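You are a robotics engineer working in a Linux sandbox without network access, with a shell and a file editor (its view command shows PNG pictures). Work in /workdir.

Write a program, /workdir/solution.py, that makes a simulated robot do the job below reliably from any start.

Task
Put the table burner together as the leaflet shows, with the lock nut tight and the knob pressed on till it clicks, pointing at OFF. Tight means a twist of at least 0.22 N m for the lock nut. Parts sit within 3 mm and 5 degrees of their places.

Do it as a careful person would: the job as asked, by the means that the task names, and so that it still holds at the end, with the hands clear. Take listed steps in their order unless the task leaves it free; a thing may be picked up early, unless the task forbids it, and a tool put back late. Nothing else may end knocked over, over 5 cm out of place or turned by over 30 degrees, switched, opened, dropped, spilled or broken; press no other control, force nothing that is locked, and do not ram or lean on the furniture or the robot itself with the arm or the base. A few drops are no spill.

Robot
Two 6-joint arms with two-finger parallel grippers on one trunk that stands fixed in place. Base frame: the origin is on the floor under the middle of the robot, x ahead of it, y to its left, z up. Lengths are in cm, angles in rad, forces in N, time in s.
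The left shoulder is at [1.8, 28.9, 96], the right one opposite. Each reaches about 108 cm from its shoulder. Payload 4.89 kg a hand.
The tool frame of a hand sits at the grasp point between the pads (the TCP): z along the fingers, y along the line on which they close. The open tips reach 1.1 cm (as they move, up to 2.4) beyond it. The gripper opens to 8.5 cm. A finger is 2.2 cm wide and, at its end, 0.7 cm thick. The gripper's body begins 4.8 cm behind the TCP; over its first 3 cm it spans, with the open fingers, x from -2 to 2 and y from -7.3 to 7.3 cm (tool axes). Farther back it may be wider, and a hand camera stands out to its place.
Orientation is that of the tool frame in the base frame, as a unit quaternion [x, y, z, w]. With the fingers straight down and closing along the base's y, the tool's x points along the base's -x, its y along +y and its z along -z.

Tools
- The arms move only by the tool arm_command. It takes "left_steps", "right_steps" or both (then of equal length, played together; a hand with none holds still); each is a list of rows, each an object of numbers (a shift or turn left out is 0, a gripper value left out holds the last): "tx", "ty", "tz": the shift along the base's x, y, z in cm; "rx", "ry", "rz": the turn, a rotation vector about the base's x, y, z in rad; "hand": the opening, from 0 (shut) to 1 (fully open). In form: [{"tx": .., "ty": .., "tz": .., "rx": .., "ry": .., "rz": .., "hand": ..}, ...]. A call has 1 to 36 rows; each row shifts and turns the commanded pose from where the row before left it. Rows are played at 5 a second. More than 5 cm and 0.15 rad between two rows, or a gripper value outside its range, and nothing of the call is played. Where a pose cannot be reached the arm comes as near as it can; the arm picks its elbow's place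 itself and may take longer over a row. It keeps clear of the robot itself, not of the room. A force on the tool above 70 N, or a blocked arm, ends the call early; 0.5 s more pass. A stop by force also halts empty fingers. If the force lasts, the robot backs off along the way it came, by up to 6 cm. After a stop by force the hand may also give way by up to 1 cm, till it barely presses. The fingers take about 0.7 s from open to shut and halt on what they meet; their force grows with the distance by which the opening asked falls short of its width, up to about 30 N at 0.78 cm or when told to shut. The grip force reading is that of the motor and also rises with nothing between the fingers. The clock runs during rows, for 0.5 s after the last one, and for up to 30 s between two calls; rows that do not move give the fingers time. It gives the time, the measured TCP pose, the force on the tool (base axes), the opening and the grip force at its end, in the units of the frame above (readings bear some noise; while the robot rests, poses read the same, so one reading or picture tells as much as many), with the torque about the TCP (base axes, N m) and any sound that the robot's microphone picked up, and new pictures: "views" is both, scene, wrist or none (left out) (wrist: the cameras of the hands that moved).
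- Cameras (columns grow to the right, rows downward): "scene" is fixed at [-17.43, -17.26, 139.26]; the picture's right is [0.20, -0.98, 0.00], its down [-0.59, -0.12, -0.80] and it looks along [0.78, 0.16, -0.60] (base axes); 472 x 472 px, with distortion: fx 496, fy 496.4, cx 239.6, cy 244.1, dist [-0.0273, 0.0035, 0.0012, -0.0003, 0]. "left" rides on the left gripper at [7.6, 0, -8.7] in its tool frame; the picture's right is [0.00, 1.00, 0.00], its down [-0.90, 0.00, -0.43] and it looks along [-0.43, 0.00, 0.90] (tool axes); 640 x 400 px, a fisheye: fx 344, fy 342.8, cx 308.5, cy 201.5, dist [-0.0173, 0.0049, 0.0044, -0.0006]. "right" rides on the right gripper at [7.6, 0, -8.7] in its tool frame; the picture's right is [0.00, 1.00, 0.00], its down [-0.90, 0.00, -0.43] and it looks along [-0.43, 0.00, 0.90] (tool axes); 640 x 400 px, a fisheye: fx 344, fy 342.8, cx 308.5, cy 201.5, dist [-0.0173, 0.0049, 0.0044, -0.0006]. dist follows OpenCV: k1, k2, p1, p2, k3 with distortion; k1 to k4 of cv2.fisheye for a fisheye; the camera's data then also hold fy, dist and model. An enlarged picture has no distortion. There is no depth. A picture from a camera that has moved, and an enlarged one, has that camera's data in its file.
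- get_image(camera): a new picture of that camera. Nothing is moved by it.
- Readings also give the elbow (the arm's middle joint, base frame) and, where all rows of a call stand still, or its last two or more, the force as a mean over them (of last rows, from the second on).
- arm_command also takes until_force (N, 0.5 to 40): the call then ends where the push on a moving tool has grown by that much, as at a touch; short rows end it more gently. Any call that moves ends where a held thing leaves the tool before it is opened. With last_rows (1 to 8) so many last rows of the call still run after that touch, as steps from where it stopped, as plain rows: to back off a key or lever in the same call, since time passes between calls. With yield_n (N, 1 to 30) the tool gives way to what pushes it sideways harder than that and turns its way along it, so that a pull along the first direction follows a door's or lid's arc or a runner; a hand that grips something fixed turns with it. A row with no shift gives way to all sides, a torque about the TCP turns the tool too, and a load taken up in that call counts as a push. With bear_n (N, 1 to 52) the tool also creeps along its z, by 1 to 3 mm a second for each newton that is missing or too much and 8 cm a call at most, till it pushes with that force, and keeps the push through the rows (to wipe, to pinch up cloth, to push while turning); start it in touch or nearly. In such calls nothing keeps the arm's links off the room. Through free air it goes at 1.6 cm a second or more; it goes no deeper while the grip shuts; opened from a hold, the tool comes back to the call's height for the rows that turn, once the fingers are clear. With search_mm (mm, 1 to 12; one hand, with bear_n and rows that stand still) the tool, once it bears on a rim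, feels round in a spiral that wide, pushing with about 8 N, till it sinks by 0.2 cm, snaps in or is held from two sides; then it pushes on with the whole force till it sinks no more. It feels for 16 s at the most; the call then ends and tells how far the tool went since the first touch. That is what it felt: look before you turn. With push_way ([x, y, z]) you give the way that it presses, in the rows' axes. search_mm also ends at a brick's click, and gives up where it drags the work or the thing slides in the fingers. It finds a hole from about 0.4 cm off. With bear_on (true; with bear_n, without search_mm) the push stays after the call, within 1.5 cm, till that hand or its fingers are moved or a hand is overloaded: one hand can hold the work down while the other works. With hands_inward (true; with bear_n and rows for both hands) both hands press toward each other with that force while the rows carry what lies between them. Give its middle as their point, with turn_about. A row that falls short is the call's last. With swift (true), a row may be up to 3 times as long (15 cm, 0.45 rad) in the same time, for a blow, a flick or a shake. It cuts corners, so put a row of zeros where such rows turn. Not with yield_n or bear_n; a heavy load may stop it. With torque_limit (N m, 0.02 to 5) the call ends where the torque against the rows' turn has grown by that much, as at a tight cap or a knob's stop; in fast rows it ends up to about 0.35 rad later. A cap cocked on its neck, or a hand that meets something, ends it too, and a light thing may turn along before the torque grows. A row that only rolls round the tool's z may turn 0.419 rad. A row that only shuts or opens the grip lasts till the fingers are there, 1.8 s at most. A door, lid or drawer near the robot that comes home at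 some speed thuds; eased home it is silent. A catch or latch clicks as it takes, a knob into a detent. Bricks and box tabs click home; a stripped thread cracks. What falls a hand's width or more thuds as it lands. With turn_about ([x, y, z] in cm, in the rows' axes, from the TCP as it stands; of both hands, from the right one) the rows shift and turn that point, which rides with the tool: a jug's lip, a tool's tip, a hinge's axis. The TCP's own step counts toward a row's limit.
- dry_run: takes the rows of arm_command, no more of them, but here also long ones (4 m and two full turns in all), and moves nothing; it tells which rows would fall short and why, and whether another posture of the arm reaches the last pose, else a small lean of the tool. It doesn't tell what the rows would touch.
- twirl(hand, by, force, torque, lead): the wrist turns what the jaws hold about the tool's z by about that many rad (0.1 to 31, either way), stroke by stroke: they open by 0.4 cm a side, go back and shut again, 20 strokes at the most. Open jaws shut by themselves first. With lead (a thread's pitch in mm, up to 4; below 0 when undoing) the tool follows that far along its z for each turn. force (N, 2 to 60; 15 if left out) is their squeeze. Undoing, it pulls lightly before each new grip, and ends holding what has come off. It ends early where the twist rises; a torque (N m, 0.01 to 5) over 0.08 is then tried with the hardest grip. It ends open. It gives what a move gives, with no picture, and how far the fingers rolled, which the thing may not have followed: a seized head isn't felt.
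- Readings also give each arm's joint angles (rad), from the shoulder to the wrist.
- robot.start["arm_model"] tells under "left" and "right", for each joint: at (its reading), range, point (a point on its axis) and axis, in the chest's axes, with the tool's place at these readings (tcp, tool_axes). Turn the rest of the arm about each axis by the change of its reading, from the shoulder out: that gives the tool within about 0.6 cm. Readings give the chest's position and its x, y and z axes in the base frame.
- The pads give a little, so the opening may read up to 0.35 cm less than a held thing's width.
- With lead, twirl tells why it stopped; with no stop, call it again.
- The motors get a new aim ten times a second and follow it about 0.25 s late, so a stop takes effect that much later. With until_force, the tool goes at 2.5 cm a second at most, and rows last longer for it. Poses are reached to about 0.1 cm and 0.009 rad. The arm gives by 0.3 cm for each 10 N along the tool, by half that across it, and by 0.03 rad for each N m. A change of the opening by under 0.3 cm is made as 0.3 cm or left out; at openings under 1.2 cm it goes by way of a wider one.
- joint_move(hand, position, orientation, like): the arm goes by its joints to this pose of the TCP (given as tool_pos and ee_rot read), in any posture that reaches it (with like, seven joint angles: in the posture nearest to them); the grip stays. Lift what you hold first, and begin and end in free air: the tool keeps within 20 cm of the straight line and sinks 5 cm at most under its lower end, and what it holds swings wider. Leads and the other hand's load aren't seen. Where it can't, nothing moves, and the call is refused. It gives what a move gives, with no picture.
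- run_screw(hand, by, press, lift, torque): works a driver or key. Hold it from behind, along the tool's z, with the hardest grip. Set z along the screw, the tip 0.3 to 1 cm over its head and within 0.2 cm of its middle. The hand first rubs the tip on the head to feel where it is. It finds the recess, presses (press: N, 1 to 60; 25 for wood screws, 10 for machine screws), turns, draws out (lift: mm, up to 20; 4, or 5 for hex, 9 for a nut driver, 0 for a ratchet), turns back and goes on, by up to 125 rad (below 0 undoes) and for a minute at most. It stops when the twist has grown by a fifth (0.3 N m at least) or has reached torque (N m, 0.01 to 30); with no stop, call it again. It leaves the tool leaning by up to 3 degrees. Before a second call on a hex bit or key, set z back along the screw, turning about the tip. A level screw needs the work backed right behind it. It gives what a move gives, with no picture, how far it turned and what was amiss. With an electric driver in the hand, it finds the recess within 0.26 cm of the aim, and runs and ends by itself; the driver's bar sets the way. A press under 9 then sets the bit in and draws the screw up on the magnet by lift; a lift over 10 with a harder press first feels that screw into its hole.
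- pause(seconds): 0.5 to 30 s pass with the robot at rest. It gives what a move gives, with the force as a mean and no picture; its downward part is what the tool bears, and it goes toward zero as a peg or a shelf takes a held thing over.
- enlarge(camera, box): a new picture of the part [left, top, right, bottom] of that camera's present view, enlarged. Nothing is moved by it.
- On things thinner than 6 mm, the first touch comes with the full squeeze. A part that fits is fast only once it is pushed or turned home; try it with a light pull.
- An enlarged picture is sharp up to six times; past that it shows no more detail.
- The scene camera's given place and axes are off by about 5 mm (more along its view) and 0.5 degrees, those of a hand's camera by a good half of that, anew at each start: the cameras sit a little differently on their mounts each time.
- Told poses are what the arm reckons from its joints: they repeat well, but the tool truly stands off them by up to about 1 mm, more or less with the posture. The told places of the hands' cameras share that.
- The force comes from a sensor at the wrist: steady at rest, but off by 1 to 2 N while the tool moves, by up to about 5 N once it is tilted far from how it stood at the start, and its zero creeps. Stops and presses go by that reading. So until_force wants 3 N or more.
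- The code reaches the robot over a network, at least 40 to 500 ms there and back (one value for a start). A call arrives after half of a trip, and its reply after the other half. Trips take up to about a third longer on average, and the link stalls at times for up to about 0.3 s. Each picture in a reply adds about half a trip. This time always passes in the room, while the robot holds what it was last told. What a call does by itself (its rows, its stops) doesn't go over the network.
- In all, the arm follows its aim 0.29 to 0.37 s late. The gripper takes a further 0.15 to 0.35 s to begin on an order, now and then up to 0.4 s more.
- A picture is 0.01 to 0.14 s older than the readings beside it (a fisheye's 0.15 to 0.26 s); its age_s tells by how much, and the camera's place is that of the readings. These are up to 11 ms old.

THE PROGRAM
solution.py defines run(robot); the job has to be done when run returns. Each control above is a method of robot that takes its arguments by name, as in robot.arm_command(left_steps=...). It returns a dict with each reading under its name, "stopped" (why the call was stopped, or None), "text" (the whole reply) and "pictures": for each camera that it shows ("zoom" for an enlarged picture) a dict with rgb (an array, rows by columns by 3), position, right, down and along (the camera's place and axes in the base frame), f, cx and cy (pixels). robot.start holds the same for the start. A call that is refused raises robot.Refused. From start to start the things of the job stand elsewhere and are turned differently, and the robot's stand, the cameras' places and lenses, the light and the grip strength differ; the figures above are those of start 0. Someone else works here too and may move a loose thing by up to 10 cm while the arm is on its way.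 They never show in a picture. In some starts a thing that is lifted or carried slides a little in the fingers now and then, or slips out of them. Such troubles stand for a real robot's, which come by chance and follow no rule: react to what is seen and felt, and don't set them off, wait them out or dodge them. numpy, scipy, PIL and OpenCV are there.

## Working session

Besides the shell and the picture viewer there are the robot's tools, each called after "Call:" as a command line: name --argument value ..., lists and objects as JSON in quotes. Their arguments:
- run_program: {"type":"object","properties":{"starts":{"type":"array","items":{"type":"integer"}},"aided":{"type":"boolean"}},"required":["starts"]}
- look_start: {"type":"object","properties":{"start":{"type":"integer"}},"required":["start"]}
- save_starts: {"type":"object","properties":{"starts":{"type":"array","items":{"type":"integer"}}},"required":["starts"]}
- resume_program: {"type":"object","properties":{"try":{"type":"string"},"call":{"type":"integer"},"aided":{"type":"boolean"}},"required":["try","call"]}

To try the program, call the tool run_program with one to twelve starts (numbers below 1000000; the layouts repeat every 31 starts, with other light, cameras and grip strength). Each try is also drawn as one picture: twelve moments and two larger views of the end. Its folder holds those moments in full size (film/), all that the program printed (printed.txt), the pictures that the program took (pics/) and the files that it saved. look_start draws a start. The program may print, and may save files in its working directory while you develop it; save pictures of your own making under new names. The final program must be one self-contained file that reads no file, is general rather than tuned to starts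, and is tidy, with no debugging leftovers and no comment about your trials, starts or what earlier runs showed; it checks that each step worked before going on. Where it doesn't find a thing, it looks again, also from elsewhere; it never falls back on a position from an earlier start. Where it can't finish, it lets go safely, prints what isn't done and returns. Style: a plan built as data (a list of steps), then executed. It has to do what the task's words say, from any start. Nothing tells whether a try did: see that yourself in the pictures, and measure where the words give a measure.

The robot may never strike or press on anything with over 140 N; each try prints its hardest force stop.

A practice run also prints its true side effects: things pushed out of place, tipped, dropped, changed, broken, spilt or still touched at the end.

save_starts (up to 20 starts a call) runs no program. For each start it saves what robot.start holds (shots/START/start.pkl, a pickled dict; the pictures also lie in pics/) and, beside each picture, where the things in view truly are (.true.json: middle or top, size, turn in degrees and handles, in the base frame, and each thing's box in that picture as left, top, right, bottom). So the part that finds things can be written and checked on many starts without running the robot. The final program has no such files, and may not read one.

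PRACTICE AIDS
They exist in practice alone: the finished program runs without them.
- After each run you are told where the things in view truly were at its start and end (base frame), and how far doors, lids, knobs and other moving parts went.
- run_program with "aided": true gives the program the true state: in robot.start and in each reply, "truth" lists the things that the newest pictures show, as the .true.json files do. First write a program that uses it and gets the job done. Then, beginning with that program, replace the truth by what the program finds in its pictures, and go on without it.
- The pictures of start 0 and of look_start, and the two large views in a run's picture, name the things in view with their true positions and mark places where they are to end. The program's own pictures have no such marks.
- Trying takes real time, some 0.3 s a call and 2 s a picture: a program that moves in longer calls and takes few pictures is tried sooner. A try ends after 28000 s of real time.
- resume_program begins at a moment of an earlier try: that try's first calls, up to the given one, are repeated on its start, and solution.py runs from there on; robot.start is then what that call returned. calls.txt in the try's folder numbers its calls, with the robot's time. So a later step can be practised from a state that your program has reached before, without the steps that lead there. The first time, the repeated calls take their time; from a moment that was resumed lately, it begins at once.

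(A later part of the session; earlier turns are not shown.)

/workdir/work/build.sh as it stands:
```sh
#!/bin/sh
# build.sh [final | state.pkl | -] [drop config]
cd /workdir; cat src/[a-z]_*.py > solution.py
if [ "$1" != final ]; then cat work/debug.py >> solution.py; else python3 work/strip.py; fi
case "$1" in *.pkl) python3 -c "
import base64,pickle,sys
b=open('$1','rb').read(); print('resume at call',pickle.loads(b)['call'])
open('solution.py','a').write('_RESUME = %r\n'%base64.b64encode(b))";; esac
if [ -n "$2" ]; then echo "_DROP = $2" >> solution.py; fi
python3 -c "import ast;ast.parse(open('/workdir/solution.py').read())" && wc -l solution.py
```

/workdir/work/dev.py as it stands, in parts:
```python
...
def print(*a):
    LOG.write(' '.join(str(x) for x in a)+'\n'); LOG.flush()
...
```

```bash
cd /workdir && sed -n 880,1240p solution.py
```

```text
    `fits` tells whether the part can be put on so, `cost` how much less this grip is liked than the best,
    and `spare` how much wider the fingers are as they come down.
    """
    tool: np.ndarray
    width: float
    fits: bool = True
    cost: float = 0.0
    spare: float = 1.4

    @property
    def opening(self):
        return min(self.width + self.spare, OPEN)


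def pinch(at, width, pitch, past):
    """The tool pose that closes along the y axis of `at`, leans about it and has the fingertips `past` its origin."""
    return at @ turn("y", -pitch) @ DOWN @ shift(z=past - fingertip(width))


def fetching_grips(shape, at, width, band):
    """Grips of all kinds on a `band` of the part's surface, with which it can be fetched and laid down anew."""
    grips = []
    for pitch, overlap, aside, spare in product(range(-150, 151, 15), (1.2, 0.8, 0.5), (0, -0.7, 0.7), (1.4, 0.6)):
        tool = pinch(at, width, pitch, overlap - band / 2 * abs(np.cos(np.radians(pitch)))) @ shift(aside)
        hand = apply(tool, Gripper(width + spare).skin)
        drawbacks = [drawback for lie, drawback in shape.lies
                     if lean(lie @ tool @ DOWN) < 46 and apply(lie, hand)[:, 2].min() > 0.05]
        if drawbacks and shape.distance(hand).min() > 0.1:
            cost = 32 + min(drawbacks) - 5 * overlap + 3 * abs(aside) - 4 * spare + width / 3
            grips.append(Grip(tool, width, False, cost, spare))
    return grips


def round_grips(part, width, tips, band, aside=0.0, angles=range(0, 360, 15)):
    """Grips across a round part or, `aside` from its axis, on its wall, with the fingertips `tips` above its foot.

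    `band` is the span of heights at which it has this width.
    """
    grips = []
    for y in sorted({aside, -aside}):
        plain = Grip(pinch(shift(0, y, tips), width, 0, 0), width)
        kinds = [plain, replace(plain, cost=5.0, spare=0.5)]
        kinds += fetching_grips(SHAPES[part], shift(0, y, np.mean(band)), width, np.ptp(band))
        for angle in range(0, 360, 15):
            about = turn("z", angle)
            for grip in kinds:
                if grip.fits and angle not in angles:
                    grip = replace(grip, fits=False, cost=grip.cost + 19)
                grips.append(replace(grip, tool=about @ grip.tool))
    return sorted(grips, key=lambda grip: grip.cost)


def support_grips():
    """Grips on the corner of a standing support, on the leg of one that lies flat, and to fetch it."""
    grips = []
    for pitch in range(-34, 27, 4):
        height = 4.75 + 1.2 * np.cos(np.radians(pitch)) + 1.1 * abs(np.sin(np.radians(pitch)))
        grips.append(Grip(pinch(shift(0.4, 0, height), 1.21, pitch, 1.2), 1.21, cost=5.0 * (pitch < 14)))
    spots = [(shift(x, 0, z), 1.21, 0.0) for x, z in [(0.1, 6.4), (3.6, 6.75), (0.0, 3.5)]]
    for side in (1, -1):
        face = turn("x", -90 * side)
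        leg = face @ turn("z", -90 * side)
        grips.append(Grip(pinch(shift(0, 0.86 * side, 3.47) @ leg, 2.0, -55, 0.8), 2.0))
        holds = [(0.0, 3.5, leg, 2.0), (0.0, 1.2, leg, 2.0), (3.6, 6.75, face, 1.4), (0.4, 3.7, face, 7.4),
                 (2.4, 6.7, leg, 6.8)]
        spots += [(shift(x, 0, z) @ way, width, 1.2) for x, z, way, width in holds]
    for (at, width, band), angle in product(spots, (0, 180)):
        grips += fetching_grips(SUPPORT, at @ turn("z", angle), width, band)
    return sorted(grips, key=lambda grip: grip.cost)


@dataclass(frozen=True, eq=False)
class Step:
    """A part, its seat on the body and its grips.

    `depth` is the way from its first touch to the seat, `short` how far above the seat it may be let go,
    `play` how much the fingers can open there, and `finish` how it is made fast.
    """
    part: str
    seat: np.ndarray
    grips: list
    depth: float
    short: float = 0.3
    play: float = 1.0
    finish: str = ""

    @property
    def shape(self):
        return SHAPES[self.part]


def round_step(part, seat, hold, **details):
    return Step(part, seat, round_grips(part, **hold), **details)


SUPPORT_GRIPS = support_grips()
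PLAN = [
    round_step("drip dish", shift(z=0.0), dict(width=0.3, tips=0.55, band=(0.6, 1.4), aside=8.15), depth=3.6),
    round_step("burner base", shift(z=0.8), dict(width=0.55, tips=0.7, band=(0.5, 2.0), aside=5.13), depth=2.8),
    round_step("lock nut", shift(z=1.3), dict(width=3.17, tips=0.35, band=(0.1, 1.1)),
               depth=2.3, short=1.15, finish="screw"),
    round_step("small flame crown", shift(z=2.5), dict(width=3.81, tips=0.8, band=(0.4, 2.0)), depth=1.1),
    round_step("small enamel disc", shift(z=3.88), dict(width=4.2, tips=0.6, band=(0.6, 1.3)), depth=0.62),
    round_step("large flame crown", shift(z=2.1), dict(width=2.11, tips=1.1, band=(0.7, 2.1), aside=4.5),
               depth=0.7, play=0.2),
    round_step("enamel ring", shift(z=3.6), dict(width=2.88, tips=0.8, band=(0.6, 1.3), aside=4.25),
               depth=0.6, short=0.5, play=0.2),
    round_step("gas knob", Body.SPINDLE @ shift(z=0.22),
               dict(width=3.23, tips=0.9, band=(0.6, 2.1), angles=(0, 90, 270)), depth=1.2, short=0.6, finish="click"),
] + [Step("pan support", socket @ shift(0.06), SUPPORT_GRIPS, depth=1.8, short=0.6) for socket in Body.SOCKETS]


# ---------------------------------------------------------------------------------------------
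# Knowing what is where
# ---------------------------------------------------------------------------------------------

TABLE_GUESS = 74.0
LOOKOUTS = [shift(x, y, z) @ turn("z", angle) @ DOWN for x, y, z, angle in [
    (52, -6, 104, 0), (30, -7, 103, 0), (72, -6, 101, 0), (70, -20, 102, 25), (42, -18, 102, 60), (62, 4, 104, -50)]]
CALIBRATION = [(0, 25), (100, 5), (50, -15), (-50, -15), (-100, 5)]
GOOD = 0.62


def around(thing, margin):
    """Points that take in the thing with a margin."""
    points = apply(thing.pose, thing.shape.edges[::3, :3])
    return np.vstack([points + step for step in np.vstack([np.eye(3), -np.eye(3)]) * margin])


class Bench:
    """The body, the parts on it, around it and in the hand, and the ways to look for them."""

    def __init__(self, arm):
        self.arm = arm
        self.body = None
        self.done = []
        self.loose = []
        self.hold = None
        self.earlier = None

    @property
    def table(self):
        return self.body.pose[2, 3] - Body.HEIGHT if self.body else TABLE_GUESS

    def seated(self, step):
        return Thing(step.shape, self.body.pose @ step.seat)

    def held(self):
        return replace(self.hold, pose=self.arm.pose @ self.hold.pose)

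    def things(self):
        return [self.body, *map(self.seated, self.done), *self.loose] if self.body else []

    def known(self, shape):
        return [thing for thing in self.loose if thing.shape is shape]

    def room(self, points, extra=()):
        """How far each point stays from all known things and the extra ones, up to 4 cm."""
        distances = [thing.distance(points) for thing in [*self.things(), *extra]]
        return np.min(distances + [np.full(points.shape[:-1], 4.0)], axis=0)

    def clear(self, tool, width, margin, over=()):
        """The tool pose, raised just as far as it takes for the hand and its load to be clear of everything."""
        lowest = self.table + (2.5 if self.hold else 5.0)
        for _ in range(40):
            points = outline(tool, width)
            if self.hold:
                points = np.vstack([points, apply(tool, self.hold.skin())])
            missing = max(margin - self.room(points, over).min(), lowest - points[:, 2].min())
            if missing < 0:
                break
            tool = drawn_in(shift(z=max(missing, 0.3)) @ tool)
        return tool

    def travel(self, goal, width=None, margin=2.5, over=()):
        """Goes to the goal, at each point of the way only as high as it takes to pass over everything."""
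        start, stride = self.arm.pose, 2.5 if self.hold else 4.5
        count = int(max(apart(start, goal) / stride, abs(yaw(goal) - yaw(start)) / 7.5)) + 2
        way = [drawn_in(between(start, goal, share)) for share in np.linspace(0, 1, count)]
        opening = max(self.arm.width, width or 0.0)
        rises = maximum_filter([self.clear(pose, opening, margin, over)[2, 3] - pose[2, 3] for pose in way], 3)
        heights = rises + [pose[2, 3] for pose in way]
        heights = np.minimum(np.maximum.accumulate(heights), np.maximum.accumulate(heights[::-1])[::-1])
        path = [drawn_in(raised(pose, height)) for pose, height in zip(way, heights)]
        self.arm.move(*path, goal, stride=stride * 1.08, width=None if self.hold else width)

    def vantage(self, point, distance, angle=0.0, pitch=0.0):
        """A pose from which to look at the point, keeping the hand away from the leaflet's side."""
        pose = self.arm.aimed_at(point, distance, angle, pitch)
        return shift(y=min(0.0, self.body.pose[1, 3] + 12 - pose[1, 3])) @ pose

    def views_of(self, centre, region, angles, pitch=0.0):
        """Views of the region around the centre, one from each of the angles."""
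        views = []
        for angle in angles:
            self.travel(self.vantage(centre, 28, angle, pitch), OPEN)
            views.append(self.arm.look(region))
        return views

    def examine(self, thing, spread, frame=None):
        """The thing as an enlarged picture shows it near its supposed pose."""
        view = self.arm.look(around(thing, 1.0 + spread[0]))
        seen = track([view], thing, spread, self.things(), frame)
        return marked(view, seen) if thing.shape is KNOB and lean(seen.pose) < 40 else seen

    # --- the body ---

    def before_body(self):
        """The things that can hide the body."""
        return [*map(self.seated, self.done), *([self.held()] if self.hold else [])]

    def find_body(self):
        for lookout in LOOKOUTS:
            self.travel(lookout, OPEN)
            view = self.arm.look()
            poses = standing(BODY, self.table + Body.HEIGHT, view, range(-30, 31, 5))
            for guess in search([view], BODY, poses, (0.5, 0.5, 0 if self.body else 0.4, 0, 0, 4), self.before_body()):
                if guess.match > 0.35:
                    return guess, view
        raise Failure("the burner body is not to be seen")

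    def calibrate(self):
        """Finds the body and, from several views of it, how the camera sits on the hand."""
        guess, view = self.find_body()
        views = [view]
        for angle, pitch in CALIBRATION:
            self.arm.move(self.arm.aimed_at(place(guess.pose), 28, angle, pitch))
            views.append(self.arm.look(around(guess, 0.5)))
        body, change = calibrate(views, guess)
        if body.match < GOOD:
            raise Trouble("the views of the burner body do not agree")
        self.body, self.arm.mount = body, self.arm.mount @ change

    def body_stays(self):
        """Tells whether the body is seen where it was; if not, finds out where it is now."""
        seen = track([self.arm.look()], self.body, (0.2, 0.2, 0, 0, 0, 0.7), self.before_body())
        in_sight = seen.match > GOOD
        if not in_sight:
            guess, _ = self.find_body()
            turned = turn("z", heading(guess.pose) - heading(self.body.pose)) @ self.body.pose
            guess = replace(guess, pose=moved_to(turned, place(guess.pose)))
            seen = track([self.arm.look(around(guess, 1.0))], guess, (0.5, 0.5, 0, 0, 0, 2), self.before_body())
        change = inverse(self.body.pose) @ seen.pose
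        if seen.match > GOOD and (apart(change, np.eye(4)) > 0.15 or abs(heading(change)) > 0.4):
            self.body = seen
            return False
        return in_sight

    # --- the loose things ---

    def spot_standing(self, shape, view, either_way_up):
        """The thing, if the view shows it standing on the table; glare may have taken the colour from a part."""
        if shape.symmetric:
            spread, headings, least_colour = (0.5, 0.5, 0.1, 0, 0, 0), [0], 0.0
        else:
            spread, headings, least_colour = (0.5, 0.5, 0.1, 0, 0, 4), range(-45, 46, 5), 0.3
        poses = standing(shape, self.table, view, headings)
        guesses = search([view], shape, poses, spread, self.things(), 8, least_colour)
        free = [guess for guess in guesses if self.room(apply(guess.pose, shape.core)).min() > 0]
        for guess in [guess for guess in free if guess.match > 0.4][:7]:
            seen = self.examine(guess, spread)
            if either_way_up and not shape.reversible:
                over = self.examine(guess.turned_over(), spread)
                seen = over if over.match > seen.match + 0.04 else seen
            if seen.match > GOOD + 0.05:
                return seen
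        return None

    def spot_fallen(self, shape, centre, change):
        """Sightings of a part that lies in any way near the centre, where the picture has changed, from two sides."""
        reach, spread = 3.0 + shape.radius / 2, np.array([0.6, 0.6, 0.6, 8, 8, 0 if shape.symmetric else 8])
        region = centre + circle(min(reach + shape.radius, 10.5), 1.0)[:, :3]
        views, others = self.views_of(centre, region, (-25, 55)), self.things()
        poses = fallen(shape, others, self.table, centre, reach)
        if shape is SUPPORT:
            under_arms = [thing for thing in others if thing.shape is not SUPPORT]
            poses = chain(poses, fallen(shape, under_arms, self.table, centre, reach))
        guesses = search(views, shape, poses, spread, others, 12, 0.4, change.at)
        sightings = [track(views, guess, 0.6 * spread, others) for guess in guesses[:5]]
        return [seen for seen in sightings if seen.match > GOOD - 0.05 and self.may_lie(seen)
                and max(colour_share(view, seen, others) for view in views) > 0.5]

    def may_lie(self, thing):
        """Whether the thing is neither sunk into something nor afloat."""
        points = thing.skin()
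        return abs(min(self.room(points).min(), points[:, 2].min() - self.table)) < 0.6

    def spot_supports(self, block):
        """The supports that stand in the block; it takes two sides to tell them from one that has tipped over."""
        views = self.views_of(block.middle(), around(block, 6.0), (0, 55), 10)
        block.pose = track(views, block, (0.2, 2.0, 0.05, 0, 0, 1)).pose
        supposed, supports = [Thing(SUPPORT, block.pose @ slot) for slot in Block.SLOTS], []
        for guess in supposed:
            others = [block] + [other for other in supposed if other is not guess]
            seen, aside = (track([view], guess, (0.2, 0.2, 0.1, 1, 1, 1.5), others) for view in views)
            if min(seen.match, aside.match) > GOOD - 0.05 and colour_share(views[0], seen, others) > 0.6:
                supports.append(seen)
        return supports

    def take_stock(self, lost=None):
        """Finds the parts that are still to be put on, from as many lookouts as it takes."""
        self.loose = []
        wanted = [step.shape for step in PLAN if step not in self.done and step.shape is not SUPPORT] + [BLOCK]
        for lookout in LOOKOUTS[1:] + LOOKOUTS[:1]:
            missing = [shape for shape in wanted if not self.known(shape)]
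            if missing:
                self.travel(lookout, OPEN)
                view = self.arm.look()
                for shape in sorted(missing, key=lambda shape: -shape.radius):
                    self.loose += filter(None, [self.spot_standing(shape, view, shape is lost)])
        for block in self.known(BLOCK):
            self.loose += self.spot_supports(block)

    def overview(self, step):
        """A view of the whole way from the step's part to its seat."""
        ends = [thing.middle() for thing in (self.seated(step), *self.known(step.shape)[:1])]
        self.travel(self.vantage(np.mean(ends, axis=0), 42, 0, -12), OPEN)
        return self.arm.look()

    def look_near(self, step, point):
        """Looks for a round part that stands on the table, either way up, around the point where it was last."""
        if point is None:
            return None
        self.travel(self.vantage(np.r_[point[:2], self.table + 3], 33), OPEN)
        return self.spot_standing(step.shape, self.arm.look(), True)

    def look_for_changes(self, step, point):
        """Looks for the part wherever the overview differs from the one taken before the step, and at the point."""
        self.travel(self.earlier.hand.pose, OPEN)
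        change, sightings = Change(self.earlier, self.arm.look()), []
        ground = relief(self.things(), self.table, place(self.body.pose), 110)
        centres = list(islice(change.places(ground, step.shape), 4))
        if point is not None:
            centres.append(relief(self.things(), self.table, point, 0)[0, 0])
        for centre in centres:
            sightings += self.spot_fallen(step.shape, centre, change)
            if any(seen.match > GOOD + 0.08 for seen in sightings):
                break
        seen = max(sightings, key=lambda seen: seen.match, default=None)
        return seen.turned_over() if seen and step.shape.reversible and lean(seen.pose) > 90 else seen

    def look_everywhere(self, step, _point):
        """Takes stock anew, and gives the step's part if none of its kind is missing."""
        self.travel(LOOKOUTS[0], OPEN)
        self.body_stays()
        self.take_stock(step.shape)
        wanted = sum(other.shape is step.shape and other not in self.done for other in PLAN)
        return self.known(step.shape)[0] if len(self.known(step.shape)) >= wanted else None


# ---------------------------------------------------------------------------------------------
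# Doing it
# ---------------------------------------------------------------------------------------------

ATTEMPTS = 12
NUT_TORQUE = 0.33
KNOB_PUSH = 26.0
LEAFLET_SIDE = 24.0
TRUNK_SIDE = 16.0
```

```bash
cd /workdir && sed -n 1240,1620p solution.py
```

```text
class Job(Bench):
    def __init__(self, robot):
        super().__init__(Arm(robot))
        self.troubles = (Trouble, robot.Refused)
        self.places = []
        self.grip = None
        self.last_seen = None
        self.shunned = []
        self.misses = 0
        self.doubtful = False
        self.tightened = False

    def prepare(self):
        for _ in range(3):
            try:
                self.arm.park_other()
                self.arm.move(LOOKOUTS[0], width=OPEN)
                self.calibrate()
                self.take_stock()
                self.places = [place(thing.pose) for thing in self.loose if thing.shape.symmetric
                               and thing.shape.radius > 5]
                return
            except self.troubles as trouble:
                print(f"Looking around: {trouble}")
                self.back_off()
        raise Failure("the work could not be surveyed")

    # --- taking a part ---

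    def effort(self, tool, opening):
        """How awkward it is to have the hand at this pose; infinite where it can't be there."""
        tilt, beyond_the_edge = lean(tool @ DOWN), tool[1, 2] > 0.6
        if tilt > (58 if beyond_the_edge else 48) or not -140 < yaw(tool) < 170 or not in_reach(shift(z=3) @ tool):
            return np.inf
        points = outline(tool, opening)
        if points[:, 2].min() < self.table:
            return np.inf
        room = self.room(np.vstack([points - back * tool[:3, 2] for back in (0, 1.5, 4)])).min()
        if room < -0.15:
            return np.inf
        cramped = 8 * max(0.0, 0.7 - room) + 50 * (room < 0.08)
        middle = self.body.pose[1, 3]
        astray = abs(tool[1, 3] - middle) / 10 + 2 * max(0.0, points[:, 1].max() - middle - LEAFLET_SIDE)
        astray += 4 * max(0.0, TRUNK_SIDE - wrist(tool)[:, 0].min())
        tried = sum(np.linalg.norm(untwist(inverse(other) @ tool)[3:]) < 25 for other in self.shunned)
        return tilt / 10 + abs(yaw(tool)) / 60 + cramped + astray + 5 * tried

    def best_grip(self, pose, grips):
        """The grip that takes the least effort on a part at this pose, out of grips sorted by their cost."""
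        best, least = None, np.inf
        for grip in grips:
            if grip.cost >= least:
                break
            effort = grip.cost + self.effort(pose @ grip.tool, grip.opening)
            if effort < least:
                best, least = grip, effort
        return best, least

    def close_in(self, tool):
        """Brings the open fingers down around a part."""
        self.arm.move(tool @ shift(z=-2.0))
        if self.arm.feel(tool, stride=0.5) and np.linalg.norm(place(tool) - place(self.arm.pose)) > 0.3:
            self.shunned.append(tool)
            raise Trouble("the fingers met something on their way down")

    def pick(self, step, thing):
        flat, spin = thing.laid_flat(self.table), 0 if step.shape.symmetric else 3
        if np.abs(flat.skin() - thing.skin()).max() < 0.6:
            thing, spread = flat, (0.6, 0.6, 0.03, 0, 0, spin)
        else:
            spread = (0.4, 0.4, 0.2, 2, 2, spin)
        for _ in range(3):
            grip, effort = self.best_grip(thing.pose, step.grips)
            if not grip:
                raise Trouble("it lies where the hand can't take it")
            self.travel(drawn_in(thing.pose @ grip.tool @ shift(z=-4.5)), grip.opening, over=[thing])
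            before, thing = thing, self.examine(thing, spread, shift(*thing.middle()))
            if thing.match < GOOD - 0.1:
                raise Trouble("it is not where it was")
            if np.abs(untwist(inverse(before.pose) @ thing.pose) / (1, 1, 1, 15, 15, 15)).max() < 1:
                break
        self.close_in(thing.pose @ grip.tool)
        self.arm.grip(0.0)
        if not max(0.5 * grip.width, grip.width - 0.45) < self.arm.width < grip.width + 0.5:
            self.arm.grip(grip.opening)
            self.shunned.append(self.arm.pose)
            raise Trouble("the fingers did not close on it as they should")
        self.grip, self.hold = grip, replace(thing, pose=inverse(self.arm.pose) @ thing.pose)
        self.shunned, self.misses = [], 0
        self.lift()

    def lift(self):
        """Lifts the part a little, and puts it back if it has slid towards the fingertips."""
        start, tip = self.arm.pose, (0, 0, fingertip(self.grip.width))
        nip = apply(inverse(self.hold.pose), tip)
        self.arm.move(shift(z=3.0) @ start, stride=0.6)
        self.measure_hold()
        slide = (apply(self.hold.pose, nip) - tip)[2]
        if self.grip.fits and (slide > 0.5 or self.hold.match < 0.45):
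            self.arm.feel(start, force=4.0)
            self.let_go(self.grip.spare)
            raise Trouble("it does not sit well in the fingers")

    def lost_hold(self):
        if self.hold and self.arm.width < 0.5 * self.grip.width:
            self.last_seen, self.hold = self.held().middle(), None
        return not self.hold

    def check_hold(self):
        if self.lost_hold():
            raise Trouble("it has slipped out of the fingers")

    def measure_hold(self):
        """Sees how the part sits in the fingers, allowing for a slide only where the picture calls for it."""
        self.check_hold()
        tool, held = self.arm.pose, self.held()
        pads = moved_to(turn("z", yaw(tool)), apply(tool, (0, 0, fingertip(self.grip.width) - 0.8)))
        view, best, merit = self.arm.look(around(held, 1.0)), held, 0.0
        for spread, doubt in [((0.04, 0.08, 0.04, 0.5, 0.4, 0.5), 0.0), ((0.15, 0.08, 0.3, 3, 3, 1), 0.03),
                              ((0.5, 0.15, 0.7, 12, 12, 2), 0.08)]:
            if merit < 0.9 - 2 * doubt:
                fit = track([view], held, spread, self.things(), pads)
                if fit.match - doubt > merit:
                    best, merit = fit, fit.match - doubt
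        if held.shape is KNOB and self.grip.fits:
            best = max(marked(view, best), best, key=lambda thing: thing.match)
        self.hold = Thing(held.shape, inverse(tool) @ (best if merit > 0.45 else held).pose, merit)

    def let_go(self, play):
        self.arm.grip(self.grip.width + play)
        thing, self.hold = self.held(), None
        self.last_seen = thing.middle()
        self.arm.move(drawn_in(self.arm.pose @ shift(z=-4)), stride=1.0)
        return thing

    def set_down(self, step):
        """Lays the held part on a free place of the table, so that it can be taken better from there."""
        shape, tool, options = step.shape, inverse(self.hold.pose), []
        spin = turn("z", -yaw(tool) * shape.symmetric)
        for (lie, drawback), spot, angle in product(shape.lies, self.places, range(0, 360, 20)):
            thing = Thing(shape, shift(*spot[:2], self.table) @ turn("z", angle) @ lie @ spin)
            effort = self.effort(thing.pose @ tool, self.grip.opening)
            if np.isfinite(effort) and self.room(thing.skin()).min() > 1.0:
                options.append((effort + drawback, thing))
        options.sort(key=lambda option: option[0])
        for grips, count in ([grip for grip in step.grips if grip.fits], None), (step.grips, 24):
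            totals = [(effort + self.best_grip(shift(1.0) @ option.pose, grips)[1], option)
                      for effort, option in options[:count]]
            least, thing = min(totals, key=lambda total: total[0], default=(np.inf, None))
            if least < 45:
                break
        if not np.isfinite(least):
            raise Trouble("there is no place to set it down")
        self.travel(drawn_in(shift(z=3.0) @ thing.pose @ tool), margin=1.5)
        self.check_hold()
        self.arm.feel(shift(z=-1.0) @ thing.pose @ tool, force=4.0)
        self.check_hold()
        self.let_go(self.grip.spare)
        self.loose.insert(0, thing)

    # --- putting it on ---

    def tool_for(self, pose):
        """The tool pose that brings the held part to this pose, turned as suits the hand if the part is round."""
        goal = pose @ inverse(self.hold.pose)
        if self.hold.shape.symmetric and self.hold.shape is not KNOB:
            goal = pose @ turn("z", -yaw(goal)) @ inverse(self.hold.pose)
        return goal

    def over_seat(self, step, height):
        """The tool pose that has the held part this high over its seat."""
        seat = self.seated(step).pose
        if step.play < 0.5:
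            outward = place(self.tool_for(seat))[:2] - place(seat)[:2]
            seat = shift(*0.06 * outward / np.linalg.norm(outward)) @ seat
        return self.tool_for(shift(z=height) @ seat)

    def gap(self, step):
        return self.held().pose[2, 3] - self.seated(step).pose[2, 3]

    def insert(self, step):
        margin = 1.0 + apart(self.held().pose, self.arm.pose) / 5 * step.shape.symmetric
        for last in (False, False, True):
            self.travel(self.clear(self.over_seat(step, step.depth + margin), self.arm.width, margin), margin=margin)
            self.check_hold()
            if last or self.body_stays():
                break
        self.measure_hold()
        if self.arm.feel(self.over_seat(step, step.depth + 0.8), stride=0.5):
            self.check_hold()
            raise Trouble("it met something on its way down")
        self.arm.play(still(2))
        self.measure_hold()
        if not self.arm.feel(self.over_seat(step, step.depth + 0.3)):
            self.arm.feel(self.over_seat(step, -0.3))
        self.check_hold()
        if step.short < self.gap(step) < step.depth + 0.4:
            self.arm.play(still(2), bear_n=10, search_mm=4, push_way=[0, 0, -1])
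            self.check_hold()
        if self.gap(step) > step.short:
            self.misses += 1
            raise Trouble("it does not go into its place")
        if step.finish == "click":
            self.arm.feel(shift(z=-1.3) @ self.arm.pose, force=KNOB_PUSH, stride=0.15)
        return self.let_go(step.play)

    def screw(self, step, nut):
        """Runs the nut down its thread until the wrist feels the torque."""
        grip = step.grips[0]
        tool = shift(*self.seated(step).pose[:2, 3], nut.pose[2, 3]) @ grip.tool
        self.travel(tool @ shift(z=-4), grip.opening, margin=1.0)
        self.close_in(tool)
        if self.tightened:
            self.arm.twirl(by=-7, lead=-1.5)
        self.tightened = any("torque asked" in self.arm.twirl(by=31, lead=1.5, torque=NUT_TORQUE) for _ in range(5))
        self.arm.move(shift(z=4) @ self.arm.pose, stride=1.0)
        if not self.tightened:
            raise Trouble("it does not come tight")

    def click(self, step, _knob):
        """Presses the knob home with the shut fingers, then turns it to OFF if it points elsewhere."""
        seat, grip = self.seated(step), step.grips[0]
        if not self.arm.clicked:
            top = seat.pose @ shift(z=KNOB.height + fingertip(0.0)) @ DOWN
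            self.travel(top @ shift(z=-3.0), 0.0, margin=0.5)
            self.arm.move(top @ shift(z=-0.9))
            self.arm.feel(top @ shift(z=1.6), force=KNOB_PUSH, stride=0.15)
            self.arm.move(top @ shift(z=-3.0), stride=1.0)
            if not self.arm.clicked:
                raise Trouble("it does not click")
        self.travel(seat.pose @ grip.tool @ shift(z=-4.5), grip.opening, margin=1.0)
        knob = self.examine(seat, (0.15, 0.15, 0.15, 1, 1, 0))
        error = heading(inverse(seat.pose) @ knob.pose)
        if knob.match > GOOD and abs(error) > 2.5:
            start = error - 90 * round(error / 180)
            self.arm.move(seat.pose @ turn("z", start) @ grip.tool @ shift(z=-4.5))
            self.close_in(seat.pose @ turn("z", start) @ grip.tool)
            self.arm.grip(0.0)
            goal = varied(self.arm.pose, seat.pose, (0, 0, 0, 0, 0, -error))
            self.arm.play(rows_along(self.arm.pose, [goal], 1.0) + still(2), torque_limit=0.4)
            self.arm.grip(grip.opening)
            self.arm.move(shift(z=4) @ self.arm.pose, stride=1.0)

    # --- checking it ---

    def offset(self, step, thing):
        """How far the thing is off its seat, as shares of what is allowed: level, in height, in tilt and in turn."""
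        gap = inverse(self.seated(step).pose) @ thing.pose
        spin = 0.0 if step.shape.symmetric and step.shape is not KNOB else abs(heading(gap)) / 4.0
        tilt = lean(gap) / (2.0 if step.shape.symmetric and step.shape.radius > 5 else 4.8)
        return apart(gap, np.eye(4)) / 0.27, max(gap[2, 3], -0.5 * gap[2, 3]) / 0.27, tilt, spin

    def in_place(self, step, thing):
        return thing.match > GOOD and max(self.offset(step, thing)) < 1

    def inspect(self, step):
        """The part as it is seen at its seat: from one side or, if it seems amiss from there, from another."""
        seat, sightings = self.seated(step), []
        if step.shape.symmetric:
            guess, spread, angles = seat, (0.2, 0.2, 0.3, 2, 2, 0), (0, 60)
        else:
            guess, spread = replace(seat, pose=seat.pose @ turn("y", 2.5)), (0.1, 0.1, 0.3, 1.5, 1.5, 2)
            angles = heading(seat.pose) - np.sign(heading(seat.pose)) * np.array([0, 30])
        for angle in angles:
            self.travel(self.arm.aimed_at(seat.middle(), 24, angle, 12 * (not step.shape.symmetric)), OPEN, margin=1.0)
            sightings.append(self.examine(guess, spread))
            if self.in_place(step, sightings[-1]):
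                return sightings[-1]
        return max(sightings, key=lambda thing: thing.match)

    # --- the steps as a whole ---

    def locate(self, step):
        """Where the step's part is now."""
        thing = None
        if not self.doubtful and self.known(step.shape):
            thing = self.known(step.shape)[0]
        elif self.last_seen is not None and np.linalg.norm((self.last_seen - self.seated(step).middle())[:2]) < 2.0:
            thing = self.inspect(step)
            thing = thing if thing.match > GOOD else None
        if step.shape.symmetric:
            ways = self.look_near, self.look_for_changes, self.look_everywhere
        else:
            ways = self.look_everywhere, self.look_for_changes
        for way in ways:
            thing = thing or way(step, self.last_seen)
        if not thing:
            raise Failure(f"the {step.part} is not to be seen")
        self.loose = [other for other in self.loose if other is not thing]
        self.last_seen, self.doubtful = thing.middle(), False
        return thing

    def attempt(self, step):
        """Takes the step on from wherever the part is; returns whether it is done."""
        if self.lost_hold():
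            thing = self.locate(step)
            level, _, tilt, _ = self.offset(step, thing)
            sits = level < 1.5 and tilt < 1.5 and thing.pose[2, 3] - self.seated(step).pose[2, 3] < step.short + 0.2
            if not (sits if step.finish else self.in_place(step, thing)):
                self.pick(step, thing)
        else:
            self.measure_hold()
        if self.hold:
            if not self.grip.fits or self.hold.match < 0.45 or self.misses > 1:
                self.set_down(step)
                return False
            thing = self.insert(step)
        if step.finish:
            getattr(self, step.finish)(step, thing)
        if not self.in_place(step, self.inspect(step)):
            raise Trouble("it is not seen in its place")
        return True

    def carry_out(self, step):
        self.last_seen, self.shunned, self.doubtful, self.arm.clicked = None, [], False, False
        self.earlier = None
        for _ in range(ATTEMPTS):
            try:
                self.earlier = self.earlier or self.overview(step)
                if self.attempt(step):
                    self.done.append(step)
                    return
            except self.troubles as trouble:
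                print(f"The {step.part}: {trouble}")
                self.doubtful = True
                self.back_off()
        raise Failure(f"the {step.part} could not be put on")

    def back_off(self):
        way = self.arm.pose @ shift(z=-3) if self.lost_hold() else shift(z=3) @ self.arm.pose
        self.arm.play(rows_along(self.arm.pose, [drawn_in(way)], 1.0) + still(1))

    def wind_up(self):
        """Puts down what the hand may still hold and takes the hand away from the work."""
        for _ in range(3):
            try:
                if not self.lost_hold():
                    self.set_down(PLAN[len(self.done)])
                self.travel(LOOKOUTS[0], OPEN)
                return
            except self.troubles as trouble:
                print(f"Clearing the hand: {trouble}")
                self.back_off()


def run(robot):
    job = Job(robot)
    try:
        job.prepare()
        for step in PLAN:
            job.carry_out(step)
    except Failure as failure:
        print(f"Stopped, as {failure}. Not done: {', '.join(step.part for step in PLAN if step not in job.done)}.")
    job.wind_up()
```

```bash
cd /workdir && tail -c 200 src/b_vision.py | cat -A | tail -3; printf '\n\n' >> src/b_vision.py; work/build.sh final; grep -n -B3 "^# Moving" solution.py; awk 'length>120' solution.py | wc -l; grep -n "note\|_RESUME\|_DROP\|truth\|open(" solution.py; python3 -m pyflakes solution.py 2>&1 | head; python3 - <<'E'
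import ast,re,collections
src=open('/workdir/solution.py').read()
t=ast.parse(src)
names=[]
for n in ast.walk(t):
    if isinstance(n,(ast.FunctionDef,ast.ClassDef)): names.append(n.name)
    if isinstance(n,ast.Assign):
        for x in n.targets:
            for y in ast.walk(x):
                if isinstance(y,ast.Name): names.append(y.id)
                if isinstance(y,ast.Attribute): names.append(y.attr)
    if isinstance(n,(ast.Import,ast.ImportFrom)):
        names+= [a.asname or a.name for a in n.names]
for n in set(names):
    if len(re.findall(r'\b%s\b'%re.escape(n),src))<2: print('unused',n)
E
```

```text
 low) / (high - low + 1e-6) - 0.3, 0, 0.4) + 1e-9$
    slope = np.polyfit(along, weights @ across / weights.sum(1), 1)[0]$
    return replace(knob, pose=pose @ turn("z", -np.degrees(np.arctan(slope))))$
1597 solution.py
730-
731-
732-# ---------------------------------------------------------------------------------------------
733:# Moving
0
python3.13: No module named pyflakes
unused run
```

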